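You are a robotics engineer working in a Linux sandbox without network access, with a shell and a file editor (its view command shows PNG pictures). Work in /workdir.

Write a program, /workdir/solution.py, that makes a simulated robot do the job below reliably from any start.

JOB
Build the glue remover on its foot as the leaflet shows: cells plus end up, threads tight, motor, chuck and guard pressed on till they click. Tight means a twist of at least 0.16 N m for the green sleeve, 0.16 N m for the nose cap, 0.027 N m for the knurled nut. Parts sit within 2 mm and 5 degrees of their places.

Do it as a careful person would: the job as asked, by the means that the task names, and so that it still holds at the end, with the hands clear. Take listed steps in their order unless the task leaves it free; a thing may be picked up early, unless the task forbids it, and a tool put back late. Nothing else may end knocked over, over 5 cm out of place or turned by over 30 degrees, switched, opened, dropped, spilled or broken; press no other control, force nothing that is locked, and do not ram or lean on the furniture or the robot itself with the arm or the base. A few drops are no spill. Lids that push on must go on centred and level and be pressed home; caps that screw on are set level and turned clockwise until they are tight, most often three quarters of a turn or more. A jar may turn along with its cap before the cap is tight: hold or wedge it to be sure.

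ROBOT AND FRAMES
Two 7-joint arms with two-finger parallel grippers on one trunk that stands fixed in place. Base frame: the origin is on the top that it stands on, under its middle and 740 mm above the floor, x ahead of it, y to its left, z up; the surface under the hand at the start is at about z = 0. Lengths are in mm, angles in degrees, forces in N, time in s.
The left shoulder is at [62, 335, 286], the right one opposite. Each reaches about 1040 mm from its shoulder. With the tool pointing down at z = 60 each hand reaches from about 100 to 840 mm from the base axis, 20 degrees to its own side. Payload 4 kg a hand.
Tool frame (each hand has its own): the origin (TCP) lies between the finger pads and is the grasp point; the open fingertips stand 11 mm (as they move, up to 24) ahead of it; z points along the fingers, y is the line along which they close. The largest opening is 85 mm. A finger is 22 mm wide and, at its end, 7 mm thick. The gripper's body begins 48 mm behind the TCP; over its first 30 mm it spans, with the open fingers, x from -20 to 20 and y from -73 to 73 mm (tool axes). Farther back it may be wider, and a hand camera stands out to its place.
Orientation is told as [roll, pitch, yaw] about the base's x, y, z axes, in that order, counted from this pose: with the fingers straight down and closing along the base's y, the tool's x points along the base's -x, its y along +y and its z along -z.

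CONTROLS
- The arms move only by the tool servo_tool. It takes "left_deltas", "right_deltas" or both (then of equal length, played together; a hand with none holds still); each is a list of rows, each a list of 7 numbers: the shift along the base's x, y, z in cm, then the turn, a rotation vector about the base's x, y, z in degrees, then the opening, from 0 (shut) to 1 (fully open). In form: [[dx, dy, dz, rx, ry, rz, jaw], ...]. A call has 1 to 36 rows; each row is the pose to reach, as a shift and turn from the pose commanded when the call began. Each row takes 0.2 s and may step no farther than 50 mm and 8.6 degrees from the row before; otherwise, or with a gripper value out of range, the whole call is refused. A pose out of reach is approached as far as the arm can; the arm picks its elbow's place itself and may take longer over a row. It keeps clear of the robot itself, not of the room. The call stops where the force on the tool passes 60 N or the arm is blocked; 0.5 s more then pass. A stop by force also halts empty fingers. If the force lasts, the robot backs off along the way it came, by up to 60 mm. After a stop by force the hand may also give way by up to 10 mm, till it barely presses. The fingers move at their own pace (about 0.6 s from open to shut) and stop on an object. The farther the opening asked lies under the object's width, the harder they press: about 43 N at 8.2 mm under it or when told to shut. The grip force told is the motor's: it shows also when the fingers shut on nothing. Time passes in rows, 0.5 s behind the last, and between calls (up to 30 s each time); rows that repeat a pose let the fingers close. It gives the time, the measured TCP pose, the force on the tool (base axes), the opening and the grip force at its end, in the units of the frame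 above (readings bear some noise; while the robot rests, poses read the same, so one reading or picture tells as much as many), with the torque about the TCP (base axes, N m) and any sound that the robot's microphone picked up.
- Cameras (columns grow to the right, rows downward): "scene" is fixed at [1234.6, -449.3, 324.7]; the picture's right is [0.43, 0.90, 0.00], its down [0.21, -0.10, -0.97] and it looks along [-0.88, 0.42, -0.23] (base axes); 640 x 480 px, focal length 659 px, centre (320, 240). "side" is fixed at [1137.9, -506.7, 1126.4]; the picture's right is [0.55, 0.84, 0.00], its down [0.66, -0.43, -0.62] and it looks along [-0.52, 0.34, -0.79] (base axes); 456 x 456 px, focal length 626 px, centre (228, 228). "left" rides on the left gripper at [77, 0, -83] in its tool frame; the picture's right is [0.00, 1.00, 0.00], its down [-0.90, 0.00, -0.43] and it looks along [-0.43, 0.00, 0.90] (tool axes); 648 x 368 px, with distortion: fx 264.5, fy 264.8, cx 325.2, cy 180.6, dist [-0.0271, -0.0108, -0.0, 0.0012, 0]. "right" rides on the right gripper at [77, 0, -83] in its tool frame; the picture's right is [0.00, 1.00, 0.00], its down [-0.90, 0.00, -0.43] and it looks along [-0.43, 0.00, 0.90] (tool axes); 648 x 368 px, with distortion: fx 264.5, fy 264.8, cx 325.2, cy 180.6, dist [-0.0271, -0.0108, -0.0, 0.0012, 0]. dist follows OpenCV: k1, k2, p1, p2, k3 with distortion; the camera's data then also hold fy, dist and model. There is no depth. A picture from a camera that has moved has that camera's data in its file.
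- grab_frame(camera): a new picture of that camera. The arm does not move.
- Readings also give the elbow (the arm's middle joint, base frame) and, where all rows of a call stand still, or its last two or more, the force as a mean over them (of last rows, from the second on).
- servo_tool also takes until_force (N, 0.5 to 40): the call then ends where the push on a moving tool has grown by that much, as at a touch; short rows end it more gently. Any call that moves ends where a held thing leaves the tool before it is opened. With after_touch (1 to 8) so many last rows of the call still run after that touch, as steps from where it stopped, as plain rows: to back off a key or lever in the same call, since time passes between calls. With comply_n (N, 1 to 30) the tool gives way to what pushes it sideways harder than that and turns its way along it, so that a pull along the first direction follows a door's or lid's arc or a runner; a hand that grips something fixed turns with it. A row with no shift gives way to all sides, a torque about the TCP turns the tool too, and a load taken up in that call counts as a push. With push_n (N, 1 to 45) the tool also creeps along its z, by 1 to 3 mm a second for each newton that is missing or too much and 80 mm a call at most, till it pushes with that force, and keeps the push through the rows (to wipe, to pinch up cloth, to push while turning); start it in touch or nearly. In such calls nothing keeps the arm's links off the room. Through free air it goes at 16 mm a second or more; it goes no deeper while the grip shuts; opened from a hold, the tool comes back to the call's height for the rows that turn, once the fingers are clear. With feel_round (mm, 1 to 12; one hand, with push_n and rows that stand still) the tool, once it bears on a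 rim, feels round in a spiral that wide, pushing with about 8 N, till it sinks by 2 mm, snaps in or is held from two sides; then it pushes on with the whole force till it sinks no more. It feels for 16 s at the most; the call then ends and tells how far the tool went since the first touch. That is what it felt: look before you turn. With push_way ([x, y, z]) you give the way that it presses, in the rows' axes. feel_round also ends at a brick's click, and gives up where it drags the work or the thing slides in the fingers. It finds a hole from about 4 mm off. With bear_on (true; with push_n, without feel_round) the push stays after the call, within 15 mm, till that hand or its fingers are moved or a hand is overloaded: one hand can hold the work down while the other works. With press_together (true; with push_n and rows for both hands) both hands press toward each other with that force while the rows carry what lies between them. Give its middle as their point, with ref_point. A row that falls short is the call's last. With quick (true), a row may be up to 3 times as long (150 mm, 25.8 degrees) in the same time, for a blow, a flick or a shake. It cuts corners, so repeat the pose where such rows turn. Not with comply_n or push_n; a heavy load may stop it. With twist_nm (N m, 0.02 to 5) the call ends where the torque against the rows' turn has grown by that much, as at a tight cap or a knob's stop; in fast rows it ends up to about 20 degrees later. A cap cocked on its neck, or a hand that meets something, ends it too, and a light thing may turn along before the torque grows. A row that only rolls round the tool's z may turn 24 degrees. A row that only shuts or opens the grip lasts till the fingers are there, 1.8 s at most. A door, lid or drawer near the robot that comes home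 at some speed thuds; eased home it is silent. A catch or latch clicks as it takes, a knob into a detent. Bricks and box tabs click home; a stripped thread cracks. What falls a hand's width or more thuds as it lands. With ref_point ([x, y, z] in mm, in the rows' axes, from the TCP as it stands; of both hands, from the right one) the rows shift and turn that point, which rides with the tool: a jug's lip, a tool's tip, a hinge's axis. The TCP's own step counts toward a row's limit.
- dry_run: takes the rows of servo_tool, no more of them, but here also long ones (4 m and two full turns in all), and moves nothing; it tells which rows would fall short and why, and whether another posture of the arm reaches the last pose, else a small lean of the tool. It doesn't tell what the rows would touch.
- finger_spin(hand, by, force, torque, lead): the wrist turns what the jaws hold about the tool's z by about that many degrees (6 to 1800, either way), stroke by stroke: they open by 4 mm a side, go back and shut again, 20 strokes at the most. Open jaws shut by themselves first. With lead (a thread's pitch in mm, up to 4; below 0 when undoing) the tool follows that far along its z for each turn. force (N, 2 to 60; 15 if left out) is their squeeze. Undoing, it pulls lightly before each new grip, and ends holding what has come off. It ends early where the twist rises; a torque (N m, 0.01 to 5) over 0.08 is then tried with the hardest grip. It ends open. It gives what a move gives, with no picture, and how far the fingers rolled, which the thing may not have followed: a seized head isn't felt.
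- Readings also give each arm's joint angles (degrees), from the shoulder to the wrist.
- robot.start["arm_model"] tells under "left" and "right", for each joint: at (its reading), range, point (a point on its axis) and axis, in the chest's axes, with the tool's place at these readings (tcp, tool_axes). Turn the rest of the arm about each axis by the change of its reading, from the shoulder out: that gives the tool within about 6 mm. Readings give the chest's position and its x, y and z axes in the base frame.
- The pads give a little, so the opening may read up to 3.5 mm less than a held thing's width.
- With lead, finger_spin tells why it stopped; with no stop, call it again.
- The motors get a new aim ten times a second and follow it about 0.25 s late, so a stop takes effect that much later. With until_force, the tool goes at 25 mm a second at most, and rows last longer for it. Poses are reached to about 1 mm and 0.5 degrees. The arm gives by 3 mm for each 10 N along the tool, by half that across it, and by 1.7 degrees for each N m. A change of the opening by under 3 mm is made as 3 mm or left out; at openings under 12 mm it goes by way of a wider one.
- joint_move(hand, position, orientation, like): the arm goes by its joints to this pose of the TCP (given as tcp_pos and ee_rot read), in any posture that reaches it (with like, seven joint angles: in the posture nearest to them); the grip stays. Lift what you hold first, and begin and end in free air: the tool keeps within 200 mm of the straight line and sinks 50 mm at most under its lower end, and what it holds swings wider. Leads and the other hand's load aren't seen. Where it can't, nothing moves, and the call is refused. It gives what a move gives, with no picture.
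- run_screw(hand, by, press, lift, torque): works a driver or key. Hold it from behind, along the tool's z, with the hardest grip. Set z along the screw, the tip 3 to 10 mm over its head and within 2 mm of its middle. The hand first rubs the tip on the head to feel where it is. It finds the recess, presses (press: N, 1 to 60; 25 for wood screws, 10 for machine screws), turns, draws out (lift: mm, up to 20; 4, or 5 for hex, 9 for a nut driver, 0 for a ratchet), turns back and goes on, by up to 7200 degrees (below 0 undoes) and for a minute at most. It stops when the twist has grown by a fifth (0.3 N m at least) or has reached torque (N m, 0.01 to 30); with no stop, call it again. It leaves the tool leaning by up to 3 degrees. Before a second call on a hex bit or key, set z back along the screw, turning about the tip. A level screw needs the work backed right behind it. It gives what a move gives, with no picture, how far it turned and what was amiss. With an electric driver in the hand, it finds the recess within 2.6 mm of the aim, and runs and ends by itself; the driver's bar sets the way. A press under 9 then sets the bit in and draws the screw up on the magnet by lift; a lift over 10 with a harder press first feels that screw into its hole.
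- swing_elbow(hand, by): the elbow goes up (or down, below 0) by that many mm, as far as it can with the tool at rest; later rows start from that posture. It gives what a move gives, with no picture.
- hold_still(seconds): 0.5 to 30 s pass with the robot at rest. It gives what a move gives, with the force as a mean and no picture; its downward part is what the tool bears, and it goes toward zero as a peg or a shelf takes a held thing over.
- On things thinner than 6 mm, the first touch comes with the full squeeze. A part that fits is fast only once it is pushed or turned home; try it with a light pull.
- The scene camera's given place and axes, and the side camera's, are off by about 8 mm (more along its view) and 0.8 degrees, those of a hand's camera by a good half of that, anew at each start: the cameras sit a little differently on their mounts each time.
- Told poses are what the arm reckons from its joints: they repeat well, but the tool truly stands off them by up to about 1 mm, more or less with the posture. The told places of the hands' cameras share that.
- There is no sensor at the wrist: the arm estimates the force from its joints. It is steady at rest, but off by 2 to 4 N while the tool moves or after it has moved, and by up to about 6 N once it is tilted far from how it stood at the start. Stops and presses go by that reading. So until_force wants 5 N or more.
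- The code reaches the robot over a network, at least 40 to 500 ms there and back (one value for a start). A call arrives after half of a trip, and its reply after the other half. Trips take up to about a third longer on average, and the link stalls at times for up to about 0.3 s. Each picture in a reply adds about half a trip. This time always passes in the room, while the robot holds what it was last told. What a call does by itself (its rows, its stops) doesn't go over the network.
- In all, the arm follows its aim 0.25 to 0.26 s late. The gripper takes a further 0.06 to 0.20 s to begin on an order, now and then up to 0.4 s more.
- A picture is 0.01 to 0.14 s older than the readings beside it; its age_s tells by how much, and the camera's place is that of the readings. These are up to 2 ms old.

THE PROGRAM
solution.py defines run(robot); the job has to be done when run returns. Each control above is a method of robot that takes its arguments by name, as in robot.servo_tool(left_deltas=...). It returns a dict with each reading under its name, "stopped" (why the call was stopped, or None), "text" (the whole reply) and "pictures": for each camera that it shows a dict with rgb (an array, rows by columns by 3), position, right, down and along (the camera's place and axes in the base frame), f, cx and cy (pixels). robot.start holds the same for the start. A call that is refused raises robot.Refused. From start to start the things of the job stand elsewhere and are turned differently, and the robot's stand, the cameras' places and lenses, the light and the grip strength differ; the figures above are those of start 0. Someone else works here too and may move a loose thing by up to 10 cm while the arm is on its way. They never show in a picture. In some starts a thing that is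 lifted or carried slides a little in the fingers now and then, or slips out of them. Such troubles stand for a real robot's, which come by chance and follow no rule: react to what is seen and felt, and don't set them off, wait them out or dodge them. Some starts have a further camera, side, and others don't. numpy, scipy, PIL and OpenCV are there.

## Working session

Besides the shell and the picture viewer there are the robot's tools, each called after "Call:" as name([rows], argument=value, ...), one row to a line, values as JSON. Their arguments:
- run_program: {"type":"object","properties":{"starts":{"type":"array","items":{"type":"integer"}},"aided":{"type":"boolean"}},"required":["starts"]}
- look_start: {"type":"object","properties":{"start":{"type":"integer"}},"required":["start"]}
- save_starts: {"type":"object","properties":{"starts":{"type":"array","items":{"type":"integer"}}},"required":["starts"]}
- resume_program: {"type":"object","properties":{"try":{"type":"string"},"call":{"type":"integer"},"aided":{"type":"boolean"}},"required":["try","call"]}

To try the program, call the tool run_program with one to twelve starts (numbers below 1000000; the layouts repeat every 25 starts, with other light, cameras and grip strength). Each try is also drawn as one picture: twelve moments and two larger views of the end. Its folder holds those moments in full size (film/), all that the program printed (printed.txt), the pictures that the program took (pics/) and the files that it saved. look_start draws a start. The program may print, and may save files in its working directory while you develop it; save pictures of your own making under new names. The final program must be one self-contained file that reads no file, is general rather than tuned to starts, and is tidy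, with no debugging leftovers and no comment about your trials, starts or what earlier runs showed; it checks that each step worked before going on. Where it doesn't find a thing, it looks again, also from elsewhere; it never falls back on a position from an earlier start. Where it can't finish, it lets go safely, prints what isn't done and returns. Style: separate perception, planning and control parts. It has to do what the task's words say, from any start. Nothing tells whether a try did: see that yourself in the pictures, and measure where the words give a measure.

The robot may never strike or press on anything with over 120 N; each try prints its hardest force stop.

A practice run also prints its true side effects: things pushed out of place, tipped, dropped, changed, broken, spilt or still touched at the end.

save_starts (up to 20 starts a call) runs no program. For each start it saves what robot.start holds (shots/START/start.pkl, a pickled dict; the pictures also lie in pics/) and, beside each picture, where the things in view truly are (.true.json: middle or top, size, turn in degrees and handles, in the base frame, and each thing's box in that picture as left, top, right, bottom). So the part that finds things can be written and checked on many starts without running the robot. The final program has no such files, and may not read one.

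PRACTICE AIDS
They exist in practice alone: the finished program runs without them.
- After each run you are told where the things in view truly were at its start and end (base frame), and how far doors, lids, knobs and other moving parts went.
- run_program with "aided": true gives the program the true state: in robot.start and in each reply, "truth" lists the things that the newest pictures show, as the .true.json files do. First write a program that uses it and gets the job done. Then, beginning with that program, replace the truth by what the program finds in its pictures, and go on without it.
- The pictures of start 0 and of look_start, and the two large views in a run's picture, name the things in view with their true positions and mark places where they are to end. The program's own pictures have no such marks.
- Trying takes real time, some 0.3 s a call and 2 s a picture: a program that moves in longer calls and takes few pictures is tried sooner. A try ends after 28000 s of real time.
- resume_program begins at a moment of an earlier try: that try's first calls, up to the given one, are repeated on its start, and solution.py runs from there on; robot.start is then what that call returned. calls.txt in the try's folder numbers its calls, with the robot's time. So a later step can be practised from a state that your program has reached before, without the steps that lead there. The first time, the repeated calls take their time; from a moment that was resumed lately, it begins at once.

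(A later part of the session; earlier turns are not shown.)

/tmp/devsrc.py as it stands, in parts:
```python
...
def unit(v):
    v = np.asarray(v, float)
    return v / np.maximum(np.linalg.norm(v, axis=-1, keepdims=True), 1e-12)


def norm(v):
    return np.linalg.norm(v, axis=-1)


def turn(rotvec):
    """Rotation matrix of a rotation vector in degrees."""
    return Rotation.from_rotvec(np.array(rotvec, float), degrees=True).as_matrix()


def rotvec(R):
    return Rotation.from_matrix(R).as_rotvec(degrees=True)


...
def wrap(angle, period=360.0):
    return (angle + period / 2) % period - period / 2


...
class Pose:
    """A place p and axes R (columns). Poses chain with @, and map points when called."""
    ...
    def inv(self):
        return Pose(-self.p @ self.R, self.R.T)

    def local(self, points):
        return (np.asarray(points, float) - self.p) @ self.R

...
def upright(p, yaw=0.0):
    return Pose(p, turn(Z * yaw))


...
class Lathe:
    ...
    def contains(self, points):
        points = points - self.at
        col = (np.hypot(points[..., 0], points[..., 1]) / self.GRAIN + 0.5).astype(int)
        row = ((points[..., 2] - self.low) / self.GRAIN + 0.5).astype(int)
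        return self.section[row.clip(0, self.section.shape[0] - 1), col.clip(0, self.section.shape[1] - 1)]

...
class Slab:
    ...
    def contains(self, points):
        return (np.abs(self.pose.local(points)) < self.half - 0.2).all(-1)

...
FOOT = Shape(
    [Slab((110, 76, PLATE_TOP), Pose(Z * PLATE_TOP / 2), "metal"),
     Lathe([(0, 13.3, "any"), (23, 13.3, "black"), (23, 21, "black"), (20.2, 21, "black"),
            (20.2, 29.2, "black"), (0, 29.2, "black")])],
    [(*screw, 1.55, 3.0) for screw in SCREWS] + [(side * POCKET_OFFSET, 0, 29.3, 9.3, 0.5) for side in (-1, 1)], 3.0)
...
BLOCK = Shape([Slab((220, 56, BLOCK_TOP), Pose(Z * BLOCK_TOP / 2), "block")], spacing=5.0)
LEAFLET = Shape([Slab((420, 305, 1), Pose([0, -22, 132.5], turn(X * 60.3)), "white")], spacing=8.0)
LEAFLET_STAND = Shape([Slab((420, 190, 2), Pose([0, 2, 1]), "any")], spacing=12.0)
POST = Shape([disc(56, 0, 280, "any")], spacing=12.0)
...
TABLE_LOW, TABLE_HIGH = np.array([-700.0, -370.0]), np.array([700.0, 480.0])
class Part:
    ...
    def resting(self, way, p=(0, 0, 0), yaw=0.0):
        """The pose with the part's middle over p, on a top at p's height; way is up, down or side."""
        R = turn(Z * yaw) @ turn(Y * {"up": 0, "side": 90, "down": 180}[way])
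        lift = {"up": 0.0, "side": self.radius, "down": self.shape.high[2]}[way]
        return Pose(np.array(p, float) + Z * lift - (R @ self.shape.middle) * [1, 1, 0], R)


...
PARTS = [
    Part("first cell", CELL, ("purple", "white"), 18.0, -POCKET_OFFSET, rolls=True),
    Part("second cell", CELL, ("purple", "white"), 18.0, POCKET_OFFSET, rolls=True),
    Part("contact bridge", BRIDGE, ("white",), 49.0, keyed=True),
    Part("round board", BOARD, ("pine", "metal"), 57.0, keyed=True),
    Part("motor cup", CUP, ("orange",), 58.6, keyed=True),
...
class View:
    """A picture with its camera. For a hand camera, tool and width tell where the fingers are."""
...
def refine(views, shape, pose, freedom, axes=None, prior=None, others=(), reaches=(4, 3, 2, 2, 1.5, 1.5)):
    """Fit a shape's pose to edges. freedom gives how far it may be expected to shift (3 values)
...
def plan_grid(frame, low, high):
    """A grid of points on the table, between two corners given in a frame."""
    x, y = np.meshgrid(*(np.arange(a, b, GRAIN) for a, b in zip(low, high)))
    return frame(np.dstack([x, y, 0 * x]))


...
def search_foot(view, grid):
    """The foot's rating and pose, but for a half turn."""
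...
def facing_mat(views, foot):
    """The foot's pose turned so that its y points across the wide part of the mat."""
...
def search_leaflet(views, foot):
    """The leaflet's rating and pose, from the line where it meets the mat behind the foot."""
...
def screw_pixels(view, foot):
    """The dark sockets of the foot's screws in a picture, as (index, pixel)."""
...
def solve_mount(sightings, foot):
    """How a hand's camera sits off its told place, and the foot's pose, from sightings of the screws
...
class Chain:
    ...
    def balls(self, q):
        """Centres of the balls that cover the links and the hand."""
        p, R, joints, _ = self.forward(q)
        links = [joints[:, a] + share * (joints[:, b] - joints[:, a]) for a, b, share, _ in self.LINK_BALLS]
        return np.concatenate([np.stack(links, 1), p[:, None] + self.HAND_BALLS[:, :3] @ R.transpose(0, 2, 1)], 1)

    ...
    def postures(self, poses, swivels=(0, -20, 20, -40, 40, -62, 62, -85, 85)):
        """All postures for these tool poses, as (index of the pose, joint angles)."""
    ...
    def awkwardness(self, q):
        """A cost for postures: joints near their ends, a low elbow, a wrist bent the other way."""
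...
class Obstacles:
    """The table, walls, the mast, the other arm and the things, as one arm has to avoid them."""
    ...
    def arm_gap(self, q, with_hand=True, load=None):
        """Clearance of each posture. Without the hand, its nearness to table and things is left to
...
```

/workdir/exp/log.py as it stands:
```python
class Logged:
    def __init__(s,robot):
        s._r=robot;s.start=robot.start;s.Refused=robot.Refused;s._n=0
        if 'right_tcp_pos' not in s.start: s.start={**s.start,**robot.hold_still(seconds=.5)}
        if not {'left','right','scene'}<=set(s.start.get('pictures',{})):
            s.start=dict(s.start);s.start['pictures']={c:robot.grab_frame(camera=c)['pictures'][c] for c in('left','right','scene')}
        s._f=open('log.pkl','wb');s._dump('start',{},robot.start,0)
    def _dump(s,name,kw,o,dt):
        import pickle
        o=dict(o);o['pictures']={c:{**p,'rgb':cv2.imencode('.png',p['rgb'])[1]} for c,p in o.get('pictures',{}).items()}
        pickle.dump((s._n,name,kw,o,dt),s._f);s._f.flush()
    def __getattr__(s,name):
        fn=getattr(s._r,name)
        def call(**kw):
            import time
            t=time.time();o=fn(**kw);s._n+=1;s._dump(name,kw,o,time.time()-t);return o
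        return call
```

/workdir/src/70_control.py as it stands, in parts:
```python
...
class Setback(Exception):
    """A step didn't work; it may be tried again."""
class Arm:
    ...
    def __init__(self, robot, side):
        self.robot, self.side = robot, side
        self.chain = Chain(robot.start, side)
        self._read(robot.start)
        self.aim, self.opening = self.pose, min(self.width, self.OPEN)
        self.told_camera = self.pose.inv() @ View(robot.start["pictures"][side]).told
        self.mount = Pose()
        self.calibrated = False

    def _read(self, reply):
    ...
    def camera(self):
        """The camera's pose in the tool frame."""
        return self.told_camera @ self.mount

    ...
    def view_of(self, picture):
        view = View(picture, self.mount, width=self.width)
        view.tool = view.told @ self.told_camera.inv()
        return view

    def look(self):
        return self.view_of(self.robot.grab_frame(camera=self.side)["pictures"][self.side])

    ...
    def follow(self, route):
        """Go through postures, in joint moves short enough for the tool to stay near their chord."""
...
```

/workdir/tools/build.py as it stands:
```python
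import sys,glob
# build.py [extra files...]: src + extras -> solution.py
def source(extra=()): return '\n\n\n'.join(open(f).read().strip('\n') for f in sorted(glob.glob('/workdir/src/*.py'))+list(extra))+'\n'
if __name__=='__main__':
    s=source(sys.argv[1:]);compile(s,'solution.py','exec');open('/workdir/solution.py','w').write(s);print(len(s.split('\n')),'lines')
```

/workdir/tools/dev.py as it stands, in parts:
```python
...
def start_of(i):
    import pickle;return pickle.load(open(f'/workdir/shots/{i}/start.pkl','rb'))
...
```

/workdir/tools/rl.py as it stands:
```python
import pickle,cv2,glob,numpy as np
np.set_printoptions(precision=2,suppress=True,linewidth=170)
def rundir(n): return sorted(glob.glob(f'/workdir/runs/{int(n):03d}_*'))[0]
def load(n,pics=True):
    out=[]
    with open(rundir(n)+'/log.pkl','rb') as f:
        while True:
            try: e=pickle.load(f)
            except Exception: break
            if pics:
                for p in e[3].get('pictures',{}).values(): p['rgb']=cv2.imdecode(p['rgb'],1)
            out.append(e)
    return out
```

```bash
cd /workdir; cat > src/40_scene.py <<'E'
class Scene:
    """Where the things are, as far as the pictures have shown."""

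    def __init__(self, views, shoulders):
        grid = plan_grid(Pose(), (100, -450), (900, 450))
        self.foot_rating, self.foot = max((search_foot(view, grid) for view in views), key=lambda fit: fit[0])
        self.posts = [(POST, Pose([*p[:2], 0])) for p in [*shoulders, np.zeros(3)]]
        self.block, self.loose, self.built = None, {}, {}
        if self.foot is not None:
            self.foot = facing_mat(views, self.foot)
            self.leaflet = max((search_leaflet([view], self.foot) for view in views), key=lambda fit: fit[0])[1]

    def things(self, but=None):
        """All that stands on the table, as (shape, pose)."""
        return [(FOOT, self.foot), (LEAFLET, self.leaflet), (LEAFLET_STAND, self.leaflet)] \
            + [(BLOCK, self.block)] * (self.block is not None) \
            + [(part.shape, pose) for part, pose in {**self.loose, **self.built}.items() if part is not but]

    def walls(self):
        """The walls, as (normal, offset): the room is where normal @ point < offset."""
        behind, left = self.foot.R[:, 1], -self.foot.R[:, 0]
        return [(behind, behind @ self.foot.p + TABLE_HIGH[1]), (left, left @ self.foot.p - TABLE_LOW[0])]
E
cat > src/60_planning.py <<'E'
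# ======================================================================================
# Planning: where to look from
# ======================================================================================

def viewpoints(camera, target, distance):
    """Tool poses that point the camera at the target, and the camera's direction at each."""
    poses, directions = [], []
    for slant, azimuth in itertools.product((0, 25.5, 42, 58), range(0, 360, 30)):
        R = turn(Z * azimuth) @ turn(-Y * slant) @ np.array([Y, X, -Z]).T
        poses.append(Pose(target - R[:, 2] * distance, R) @ camera.inv())
        directions.append(R[:, 2])
    return poses, np.array(directions)


def travel(q, other):
    """A cost for the way between postures."""
    change = np.abs(q - other)
    return change.max(-1) / 400 + change.sum(-1) / 1000


def ranked_postures(obstacles, q_now, poses, costs, load=None):
    """Free postures for the poses, best first, as (cost, index of the pose, posture)."""
    index, q = obstacles.chain.postures(poses)
    if not len(index):
        return []
    gap = obstacles.arm_gap(q, load=load)
    cost = costs[index] + obstacles.chain.awkwardness(q) + travel(q, q_now) + np.maximum(0, 25 - gap) / 30
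    return [(cost[k], index[k], q[k]) for k in np.argsort(cost) if gap[k] > 6 and cost[k] < 50]


def parking_posture(chain, walls):
    """A posture high above the arm's own base."""
    options = np.array([[swivel, -12, 0, 66, 0, 108, 90] for swivel in (0, -10, 10, -20, 20)], float)
    gaps = Obstacles(chain, walls, np.zeros((0, 4)), []).arm_gap(options)
    return options[np.minimum(gaps, 45).argmax()]


def balls_of(chain, q):
    return np.vstack([np.c_[chain.balls(q)[0], chain.radii], chain.base])
E
cat > src/80_looking.py <<'E'
# ======================================================================================
# Control: both arms, getting about and looking
# ======================================================================================

class Crew:
    """The two arms. One works at a time, while the other is parked."""

    def __init__(self, robot):
        self.arms = [Arm(robot, side) for side in ("left", "right")]
        views = [arm.view_of(robot.start["pictures"][arm.side]) for arm in self.arms]
        self.scene = Scene([View(robot.start["pictures"]["scene"]), *views], [arm.chain.shoulder for arm in self.arms])
        self.parking = {arm: parking_posture(arm.chain, self.scene.walls()) for arm in self.arms}
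        self.arm = max(self.arms, key=self._elbow_room)

    def _elbow_room(self, arm):
        normal, offset = self.scene.walls()[0]
        shoulder = arm.chain.shoulder
        return min(offset - normal @ shoulder, 400) - abs(norm((self.scene.foot.p - shoulder)[:2]) - 470)

    def other(self, arm):
        return self.arms[arm is self.arms[0]]

    def obstacles(self, arm, but=None, parked=True):
        other = self.other(arm)
        points = [pose(shape.points) for shape, pose in self.scene.things(but)]
        if not self.scene.loose and self.scene.block is None:
            points.append(plan_grid(self.scene.foot, (-400, -300), (400, 300))[::8, ::8].reshape(-1, 3) + Z * 50)
        return Obstacles(arm.chain, self.scene.walls(), balls_of(other.chain, self.parking[other] if parked else other.q),
                         np.vstack(points))

    def park(self, arm):
        if np.abs(arm.q - self.parking[arm])[:6].max() > 8:
            route = self.obstacles(arm, parked=False).route(arm.q, np.r_[self.parking[arm][:6], arm.q[6]])
            if route is None:
                raise Setback("the %s arm finds no way to its parking place" % arm.side)
            arm.follow(route)

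    def use(self, arm):
        """Make this the working arm."""
        self.park(self.other(arm))
        self.arm = arm
        if arm.foot is None:
            self.calibrate(arm)

    def go(self, options, but=None, load=None):
        """Move to the first of these ranked postures that there is a way to. Gives its pose's index."""
        obstacles = self.obstacles(self.arm, but, parked=False)
        for _, index, q in options[:5]:
            route = obstacles.route(self.arm.q, q, load)
            if route is not None:
                self.arm.follow(route)
                return index
        raise Setback("the %s arm finds no way there" % self.arm.side)

    def view_options(self, arm, target, distance, slant, earlier=(), but=None):
        """Ranked postures for a clear view of the target, unlike the earlier ones."""
        options = []
        for stretch in (1.0, 1.25, 1.6):
            poses, directions = viewpoints(arm.camera, target, distance * stretch)
            costs = np.abs(np.degrees(np.arccos(-directions[:, 2])) - slant) / 30 + 3 * (stretch - 1)
            for view in earlier:
                costs += 3 * np.maximum(0, 1 - norm(directions - unit(target - view.camera.p)) / 0.75)
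            sight = target - directions[:, None] * np.linspace(12, distance, 30)[:, None]
            for shape, pose in self.scene.things(but):
                costs += 4 * shape.contains(pose.local(sight)).any(1)
            options += ranked_postures(self.obstacles(arm), arm.q, poses, costs)
            if options and min(option[0] for option in options) < 2.5:
                break
        return sorted(options, key=lambda option: option[0])

    def observe(self, target, distance, slant, earlier=(), but=None):
        """A picture of the target, by the working arm if it can get a good one."""
        options = self.view_options(self.arm, target, distance, slant, earlier, but)
        if self.arm.foot is not None and (not options or options[0][0] > 5):
            others = self.view_options(self.other(self.arm), target, distance, slant, earlier, but)
            if others and (not options or others[0][0] + 2.5 < options[0][0]):
                self.use(self.other(self.arm))
                options = self.view_options(self.arm, target, distance, slant, earlier, but)
        self.go(options)
        return self.arm.look()

    def calibrate(self, arm):
        """Learn how the camera sits on the hand and where the foot is, from the foot's screws."""
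        scene, views, sightings = self.scene, [], []
        for count, (distance, slant) in enumerate([(300, 0), (185, 25), (185, 25), (185, 25), (185, 25), (185, 42)] * 2):
            view = self.observe(scene.foot(Z * 32), distance, slant, views[1:][-3:])
            views.append(view)
            score, foot = search_foot(view, plan_grid(scene.foot, (-150, -150), (150, 150)))
            if score < 0.3:
                continue
            foot = upright(foot.p, scene.foot.yaw + wrap(foot.yaw - scene.foot.yaw, 180))
            if not sightings and self.other(arm).foot is None:
                scene.foot = foot
                scene.leaflet = search_leaflet([view], foot)[1]
            foot = refine([view], FOOT, foot, [3, 3, 6, 1, 1, 1], reaches=(3, 2, 2))
            sightings += [(view, index, pixel) for index, pixel in screw_pixels(view, foot)]
            if count >= 5 and len(sightings) >= 16:
                mount, foot, miss = solve_mount(sightings, scene.foot)
                if miss < 0.6:
                    arm.mount, arm.foot, scene.foot = mount, foot, foot
                    return
        raise Setback("the %s camera could not be checked against the foot" % arm.side)
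E
python3 - <<'E'
p='/workdir/src/70_control.py';s=open(p).read()
s=s.replace('''        self.told_camera = self.pose.inv() @ View(robot.start["pictures"][side]).told
        self.mount = Pose()
        self.calibrated = False
''','''        first = View(robot.start["pictures"][side])
        self.told_camera, self.mat = self.pose.inv() @ first.told, first.mat
        self.mount, self.foot = Pose(), None
''')
s=s.replace("View(picture, self.mount, width=self.width)","View(picture, self.mount, width=self.width, mat=self.mat)")
open(p,'w').write(s)
E
cat > exp/d1.py <<'E'
def run(robot):
    import time,pickle
    robot=Logged(robot);t0=time.time();C=Crew(robot);S=C.scene;T={}
    def note(tag):
        print(tag,C.arm.side,round(time.time()-t0),C.arm.reply['clock'],C.arm.q.round())
    C.use(C.arm);note('cal');print(C.arm.mount,rotvec(C.arm.mount.R),C.arm.foot,C.arm.foot.yaw)
    V=[];tags=[]
    def seen(tag):
        tags.append((robot._n,tag))
        for t in robot.last['truth']:
            k=t['name']
            if k=='purple cell':
                k=next((n for n in('cell0','cell1') if n in T and norm(np.array(T[n]['centre'])-t['centre'])<15),'cell1' if 'cell0' in T else 'cell0')
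            T[k]=t
    for x,y in((-280,-130),(0,-130),(280,-130),(280,110),(0,110),(-280,110)):
        try: V.append(C.observe(S.foot([x,y,0]),330,0));seen('survey');note('survey')
        except Setback as e: print('fail',x,y,e)
    NM=dict(zip(['cell0','cell1','contact bridge','round board','motor cup','silver motor','green sleeve','nose cap','brass chuck','steel rod','knurled nut','rod guard'],PARTS))
    def sync():
        for n,p in NM.items():
            if n in T:
                t=T[n];z=max(0,t['centre'][2]-p.radius if t['tilt']>45 else t['foot_top_z'][0]);S.loose[p]=p.resting('side' if t['tilt']>45 else 'up',[*t['centre'][:2],z],t['yaw']-90*(n=='rod guard'))
        if 'parts block' in T: S.block=upright([*T['parts block']['centre'][:2],0],T['parts block']['yaw'])
    sync();todo=list(NM.values());print('missing',[p.name for p in todo if p not in S.loose]);todo=[p for p in todo if p in S.loose]
    while todo:
        p=min(todo,key=lambda p:norm(S.loose[p].p-C.arm.pose.p));todo.remove(p);W=[]
        for k in range(2):
            try: W.append(C.observe(S.loose[p](p.shape.middle),165,25,W,p));seen(p.name);sync();note(p.name)
            except Setback as e: print('fail',p.name,e)
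    pickle.dump((tags,{a.side:(a.mount.p,a.mount.R,a.foot and (a.foot.p,a.foot.R)) for a in C.arms},(S.leaflet.p,S.leaflet.R)),open('meta.pkl','wb'))
E
sed -i 's/t=time.time();o=fn(\*\*kw);s._n+=1;/t=time.time();o=s.last=fn(**kw);s._n+=1;/' exp/log.py
python3 tools/build.py exp/log.py exp/d1.py
cat > /tmp/t4.py <<'E'
exec(open('tools/dev.py').read())
class R: pass
for i in(0,3,7,17,18,24):
    r=R();r.start=start_of(i);t=time.time();C=Crew(r);o=C.other(C.arm)
    rt=C.obstacles(o,parked=False).route(o.q,np.r_[C.parking[o][:6],o.q[6]])
    t1=time.time();op=C.view_options(C.arm,C.scene.foot(Z*32),185,25)
    print(i,C.arm.side,C.parking[o],o.chain.pose(C.parking[o]),rt and len(rt),round(t1-t,1),round(time.time()-t1,1),op[0])
E
python3 /tmp/t4.py
```

```text
1282 lines
0 right [  0. -12.   0.  66.   0. 108.  90.] (322.3, 329.0, 587.8) 1 3.8 0.2 (np.float64(0.45650725920999313), np.int64(12), array([ 41.63,  31.23,   0.01, 103.29,   0.02,  45.5 , 138.29]))
3 left [  0. -12.   0.  66.   0. 108.  90.] (322.2, -328.6, 588.0) 1 3.7 0.1 (np.float64(0.46822841986145713), np.int64(13), array([ 29.  ,  51.71,   0.  ,  61.  ,  -0.01,  67.3 , 121.01]))
7 right [  0. -12.   0.  66.   0. 108.  90.] (322.5, 328.5, 587.7) 1 3.6 0.1 (np.float64(0.47917255081770943), np.int64(12), array([ 54.17,  29.5 ,   0.  , 106.62,  -0.06,  43.79, 125.92]))
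17 left [  0. -12.   0.  66.   0. 108.  90.] (322.4, -328.5, 587.9) 1 3.7 0.1 (np.float64(0.5727709975144686), np.int64(12), array([ 60.19,  27.77,  -0.  , 110.1 ,  -0.09,  42.15, 119.76]))
18 right [  0. -12.   0.  66.   0. 108.  90.] (322.5, 328.7, 587.9) 1 3.7 0.1 (np.float64(0.3395265944002652), np.int64(12), array([ 61.35,  41.41,  -0.  ,  82.62,   0.09,  55.91, 118.67]))
24 right [  0. -12.   0.  66.   0. 108.  90.] (322.6, 328.4, 587.8) 1 3.7 0.1 (np.float64(0.2826123303014042), np.int64(12), array([ 61.85,  41.19,  -0.  ,  83.03,   0.08,  55.79, 118.09]))/tmp/devsrc.py:1188: RuntimeWarning: invalid value encountered in arccos
  costs = np.abs(np.degrees(np.arccos(-directions[:, 2])) - slant) / 30 + 3 * (stretch - 1)
```

```bash
cd /workdir; sed -i 's/np.degrees(np.arccos(-directions\[:, 2\]))/np.degrees(np.arccos(-directions[:, 2].clip(-1, 1)))/' src/80_looking.py; python3 tools/build.py exp/log.py exp/d1.py; wc -l src/*
```

```text
1282 lines
   10 src/00_head.py
   93 src/10_geometry.py
  156 src/20_shapes.py
  100 src/25_parts.py
  238 src/30_vision.py
  141 src/35_search.py
   22 src/40_scene.py
  211 src/50_kinematics.py
   39 src/60_planning.py
   98 src/70_control.py
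  102 src/80_looking.py
 1210 total
```

Call:
run_program(starts=[3,17], aided=true)

```text
start 3: the program ran to its end; ended at 225 s after 92 calls; force stops 0; side effects: none; picture: runs/029_start3/film.png
truly, at the start (base frame, mm): purple cell middle [660.0, -120.0, 18.0], turned 106.0 degrees; purple cell middle [704.0, -54.0, 18.0], turned -143.0 degrees; contact bridge middle [772.0, -176.0, 8.0], turned -32.0 degrees; round board middle [506.0, 92.0, 27.0], turned 180.0 degrees; motor cup middle [788.0, -23.0, 8.0], turned 80.0 degrees; steel rod middle [346.0, 92.0, 28.0], turned 180.0 degrees; silver motor middle [600.0, -68.0, 14.0], turned -144.0 degrees; green sleeve middle [709.0, 291.0, 23.0], turned -121.0 degrees; nose cap middle [705.0, 111.0, 10.0], turned 105.0 degrees; brass chuck middle [334.0, 23.0, 6.0], turned 160.0 degrees; knurled nut middle [423.0, 68.0, 22.0], turned -169.0 degrees; rod guard middle [508.0, 9.0, 10.0], turned -73.0 degrees; leaflet middle [483.0, -269.0, 133.0], turned 174.0 degrees; parts block middle [431.0, 92.0, 13.0], turned 180.0 degrees
truly, at the end (base frame, mm): purple cell middle [660.0, -120.0, 18.0], turned 106.0 degrees; purple cell middle [704.0, -54.0, 18.0], turned -143.0 degrees; contact bridge middle [772.0, -176.0, 8.0], turned -32.0 degrees; round board middle [506.0, 92.0, 27.0], turned 180.0 degrees; motor cup middle [788.0, -23.0, 8.0], turned 80.0 degrees; steel rod middle [346.0, 92.0, 28.0], turned 180.0 degrees; silver motor middle [600.0, -68.0, 14.0], turned -144.0 degrees; green sleeve middle [709.0, 291.0, 23.0], turned -121.0 degrees; nose cap middle [705.0, 111.0, 10.0], turned 105.0 degrees; brass chuck middle [334.0, 23.0, 6.0], turned 160.0 degrees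; knurled nut middle [423.0, 68.0, 22.0], turned -169.0 degrees; rod guard middle [508.0, 9.0, 10.0], turned -73.0 degrees; parts block middle [431.0, 92.0, 13.0], turned 180.0 degrees
cal left 32 48.5 [38. 53. -2. 61. 19. 69. 74.]
(-0.6, -0.7, 6.6) [-0.11945709  0.36810811 -0.00363856] (600.3, 34.9, 0.1) -179.64777486896477
survey left 36 55.1 [ 14.  58.   2.  31.   5.  66. -15.]
survey left 39 59.8 [ 26.  20.   2. 104.  18.  34. -36.]
survey left 42 65.2 [  62.    4.   -4.  124.   30.   58. -113.]
survey left 43 68.0 [ 77.  22.  -0. 101.  31.  56. -95.]
survey left 45 71.3 [ 47.  38.  -0.  73.  24.  54. -59.]
survey left 48 75.9 [   9.   59.    0.   48.  -30.   56. -115.]
missing []
nose cap left 50 79.1 [  20.   64.    2.   40.   -2.   76. -108.]
nose cap left 55 86.7 [19. 63. -0. 43.  1. 74. 11.]
motor cup left 58 92.7 [25. 60. -0. 58. -2. 37.  7.]
motor cup left 63 101.2 [ 33.  60.  -2.  62.  34.  35. 123.]
second cell left 66 106.5 [ 36.  60.   1.  50.  10.  56. 140.]
second cell left 71 114.5 [ 23.  55.   0.  68. -25.  39.  54.]
motor left 74 119.2 [36. 61. -0. 47.  1. 72. 54.]
motor left 78 127.0 [ 38.  62.   2.  45.  -2.  73. -66.]
first cell left 81 132.1 [  30.   67.   -1.   35.  -14.   70. -116.]
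first cell left 84 137.7 [ 46.  57.  -0.  63.  27.  45. -62.]
contact bridge left 88 143.1 [36. 72. -2. 30.  6. 52. -9.]
contact bridge left 92 152.3 [  29.   70.    2.   38.  -26.   46. -135.]
rod guard left 96 158.2 [  36.   46.    1.   81.   -2.   53. -124.]
rod guard left 101 166.0 [36. 45. -0. 82.  1. 52. -6.]
round board left 103 168.2 [27. 39. -1. 92.  1. 49.  1.]
round board left 107 176.2 [ 28.  39.   1.  91.  -1.  49. 123.]
knurled nut left 109 178.5 [ 35.  34.  -0. 104.   0.  42. 114.]
knurled nut left 114 186.4 [ 36.  34.   0. 104.   0.  42.  -6.]
steel rod left 116 188.7 [ 40.  26.   0. 118.   1.  36. -10.]
steel rod left 121 197.3 [  42.   27.    2.  117.   -2.   37. -128.]
brass chuck left 123 199.3 [  50.   33.    3.  111.   -3.   37. -136.]
brass chuck left 129 209.4 [ 48.  32.  -1. 112.   1.  36.  11.]
green sleeve left 133 214.8 [ 3. 57. -1. 54.  1. 68. 27.]
green sleeve left 139 224.5 [  4.  58.   1.  52.  -0.  71. -93.]

start 17: the program ran to its end; ended at 270 s after 111 calls; force stops 0; side effects: none; picture: runs/029_start17/film.png
truly, at the start (base frame, mm): purple cell middle [208.0, 100.0, 18.0], turned -40.0 degrees; purple cell middle [457.0, 114.0, 18.0], turned -133.0 degrees; contact bridge middle [413.0, -9.0, 8.0], turned -137.0 degrees; round board middle [205.0, -120.0, 27.0], turned -84.0 degrees; motor cup middle [36.0, 175.0, 8.0], turned -90.0 degrees; steel rod middle [223.0, -279.0, 28.0], turned -84.0 degrees; silver motor middle [119.0, 85.0, 14.0], turned 72.0 degrees; green sleeve middle [214.0, 212.0, 23.0], turned -173.0 degrees; nose cap middle [349.0, 232.0, 10.0], turned 83.0 degrees; brass chuck middle [299.0, 129.0, 6.0], turned 138.0 degrees; knurled nut middle [312.0, 33.0, 6.0], turned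 158.0 degrees; rod guard middle [371.0, -362.0, 10.0], turned 121.0 degrees; leaflet middle [611.0, 81.0, 133.0], turned -92.0 degrees; parts block middle [213.0, -195.0, 13.0], turned -84.0 degrees
truly, at the end (base frame, mm): purple cell middle [208.0, 100.0, 18.0], turned -40.0 degrees; purple cell middle [457.0, 114.0, 18.0], turned -133.0 degrees; contact bridge middle [413.0, -9.0, 8.0], turned -137.0 degrees; round board middle [205.0, -120.0, 27.0], turned -84.0 degrees; motor cup middle [36.0, 175.0, 8.0], turned -90.0 degrees; steel rod middle [223.0, -279.0, 28.0], turned -84.0 degrees; silver motor middle [119.0, 85.0, 14.0], turned 72.0 degrees; green sleeve middle [214.0, 212.0, 23.0], turned -173.0 degrees; nose cap middle [349.0, 232.0, 10.0], turned 83.0 degrees; brass chuck middle [299.0, 129.0, 6.0], turned 138.0 degrees; knurled nut middle [312.0, 33.0, 6.0], turned 158.0 degrees; rod guard middle [371.0, -362.0, 10.0], turned 121.0 degrees; parts block middle [213.0, -195.0, 13.0], turned -84.0 degrees
cal left 36 55.2 [58. 24. -1. 94.  1. 63.  1.]
(5.7, -2.0, 4.9) [-0.260562    0.42130998  0.37444269] (264.3, 1.1, 0.4) -90.21429333503173
survey left 41 64.8 [-58.  32. -97. 127.  14.  78. 128.]
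survey left 43 70.0 [ 22.  28. -45. 102.  -5.  69. 116.]
survey left 46 74.3 [ 70.  30.  -1.  87. -25.  48.  64.]
survey left 48 77.0 [ 53.  37.  -2.  75. -18.  48.  46.]
survey left 51 82.0 [ 37.   7.   0. 122. -20.  28.  39.]
survey left 55 88.2 [  0.   1.  25. 129. -34.  52. 106.]
missing []
nose cap left 58 93.2 [ 21.  17.   0. 129.  -1.  34. 130.]
nose cap left 65 106.2 [-26.  30.  -0. 130. -43.  44. -27.]
green sleeve left 68 111.8 [ 33.  23.  -1. 132.  -1.  41.  -4.]
green sleeve left 71 116.2 [ 62.  34.  -1. 124.  18.  54.  11.]
first cell left 74 120.0 [ 64.  29.  -2. 120.  11.  46.  15.]
first cell left 78 128.4 [ 56.  20.   0. 134.  -1.  26. 124.]
brass chuck left 80 131.0 [ 38.  25.  -2. 128.   0.  27. 140.]
brass chuck left 86 142.5 [ 39.  24.  -0. 131.   2.  25. -12.]
knurled nut left 90 148.8 [ 51.  30.   1. 117.  -0.  33. -80.]
knurled nut left 98 164.6 [ 49.  31.  -0. 114.  -1.  34. 132.]
contact bridge left 102 169.2 [ 59.  24.  -2. 112.  24.  39. 100.]
contact bridge left 109 180.8 [ 31.  62.  -0.  57. -15.  90. -28.]
second cell left 113 186.6 [ 11.  53.   0.  76. -21.  77. -32.]
second cell left 117 192.3 [29. 62.  0. 56.  1. 95.  1.]
round board left 123 201.4 [ 71.  35.  -1. 100.   2.  44. -14.]
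round board left 127 209.2 [ 70.  37.  -3.  97.   2.  46. 106.]
steel rod left 130 212.6 [73. 54. -2. 58.  1. 66. 75.]
steel rod left 135 221.5 [ 75.  53.   0.  61.   1.  66. -46.]
rod guard left 139 226.1 [ 67.  53.  -0.  73.   8.  28. -14.]
rod guard left 144 236.1 [ 70.  64.  -2.  42.  14.  61. 133.]
motor left 150 245.5 [ 72.  19.  -4. 138.   2.  22. 102.]
motor left 155 254.7 [ 63.  27.   0. 127. -12.  41. -23.]
motor cup left 158 259.2 [ 59.  33.  -0. 135. -21.  43. -10.]
motor cup left 164 269.8 [ 37.  34. -35. 138.   4.  33. 135.]
```

```bash
cd /workdir; sed -i "s/^        print(tag,C.arm.side.*/        pass/; s/;print(C.arm.mount,rotvec(C.arm.mount.R),C.arm.foot,C.arm.foot.yaw)//; s/print('missing',\[p.name for p in todo if p not in S.loose\]);/[print('missing',p.name) for p in todo if p not in S.loose];/" exp/d1.py; python3 tools/build.py exp/log.py exp/d1.py
```

```text
1282 lines
```

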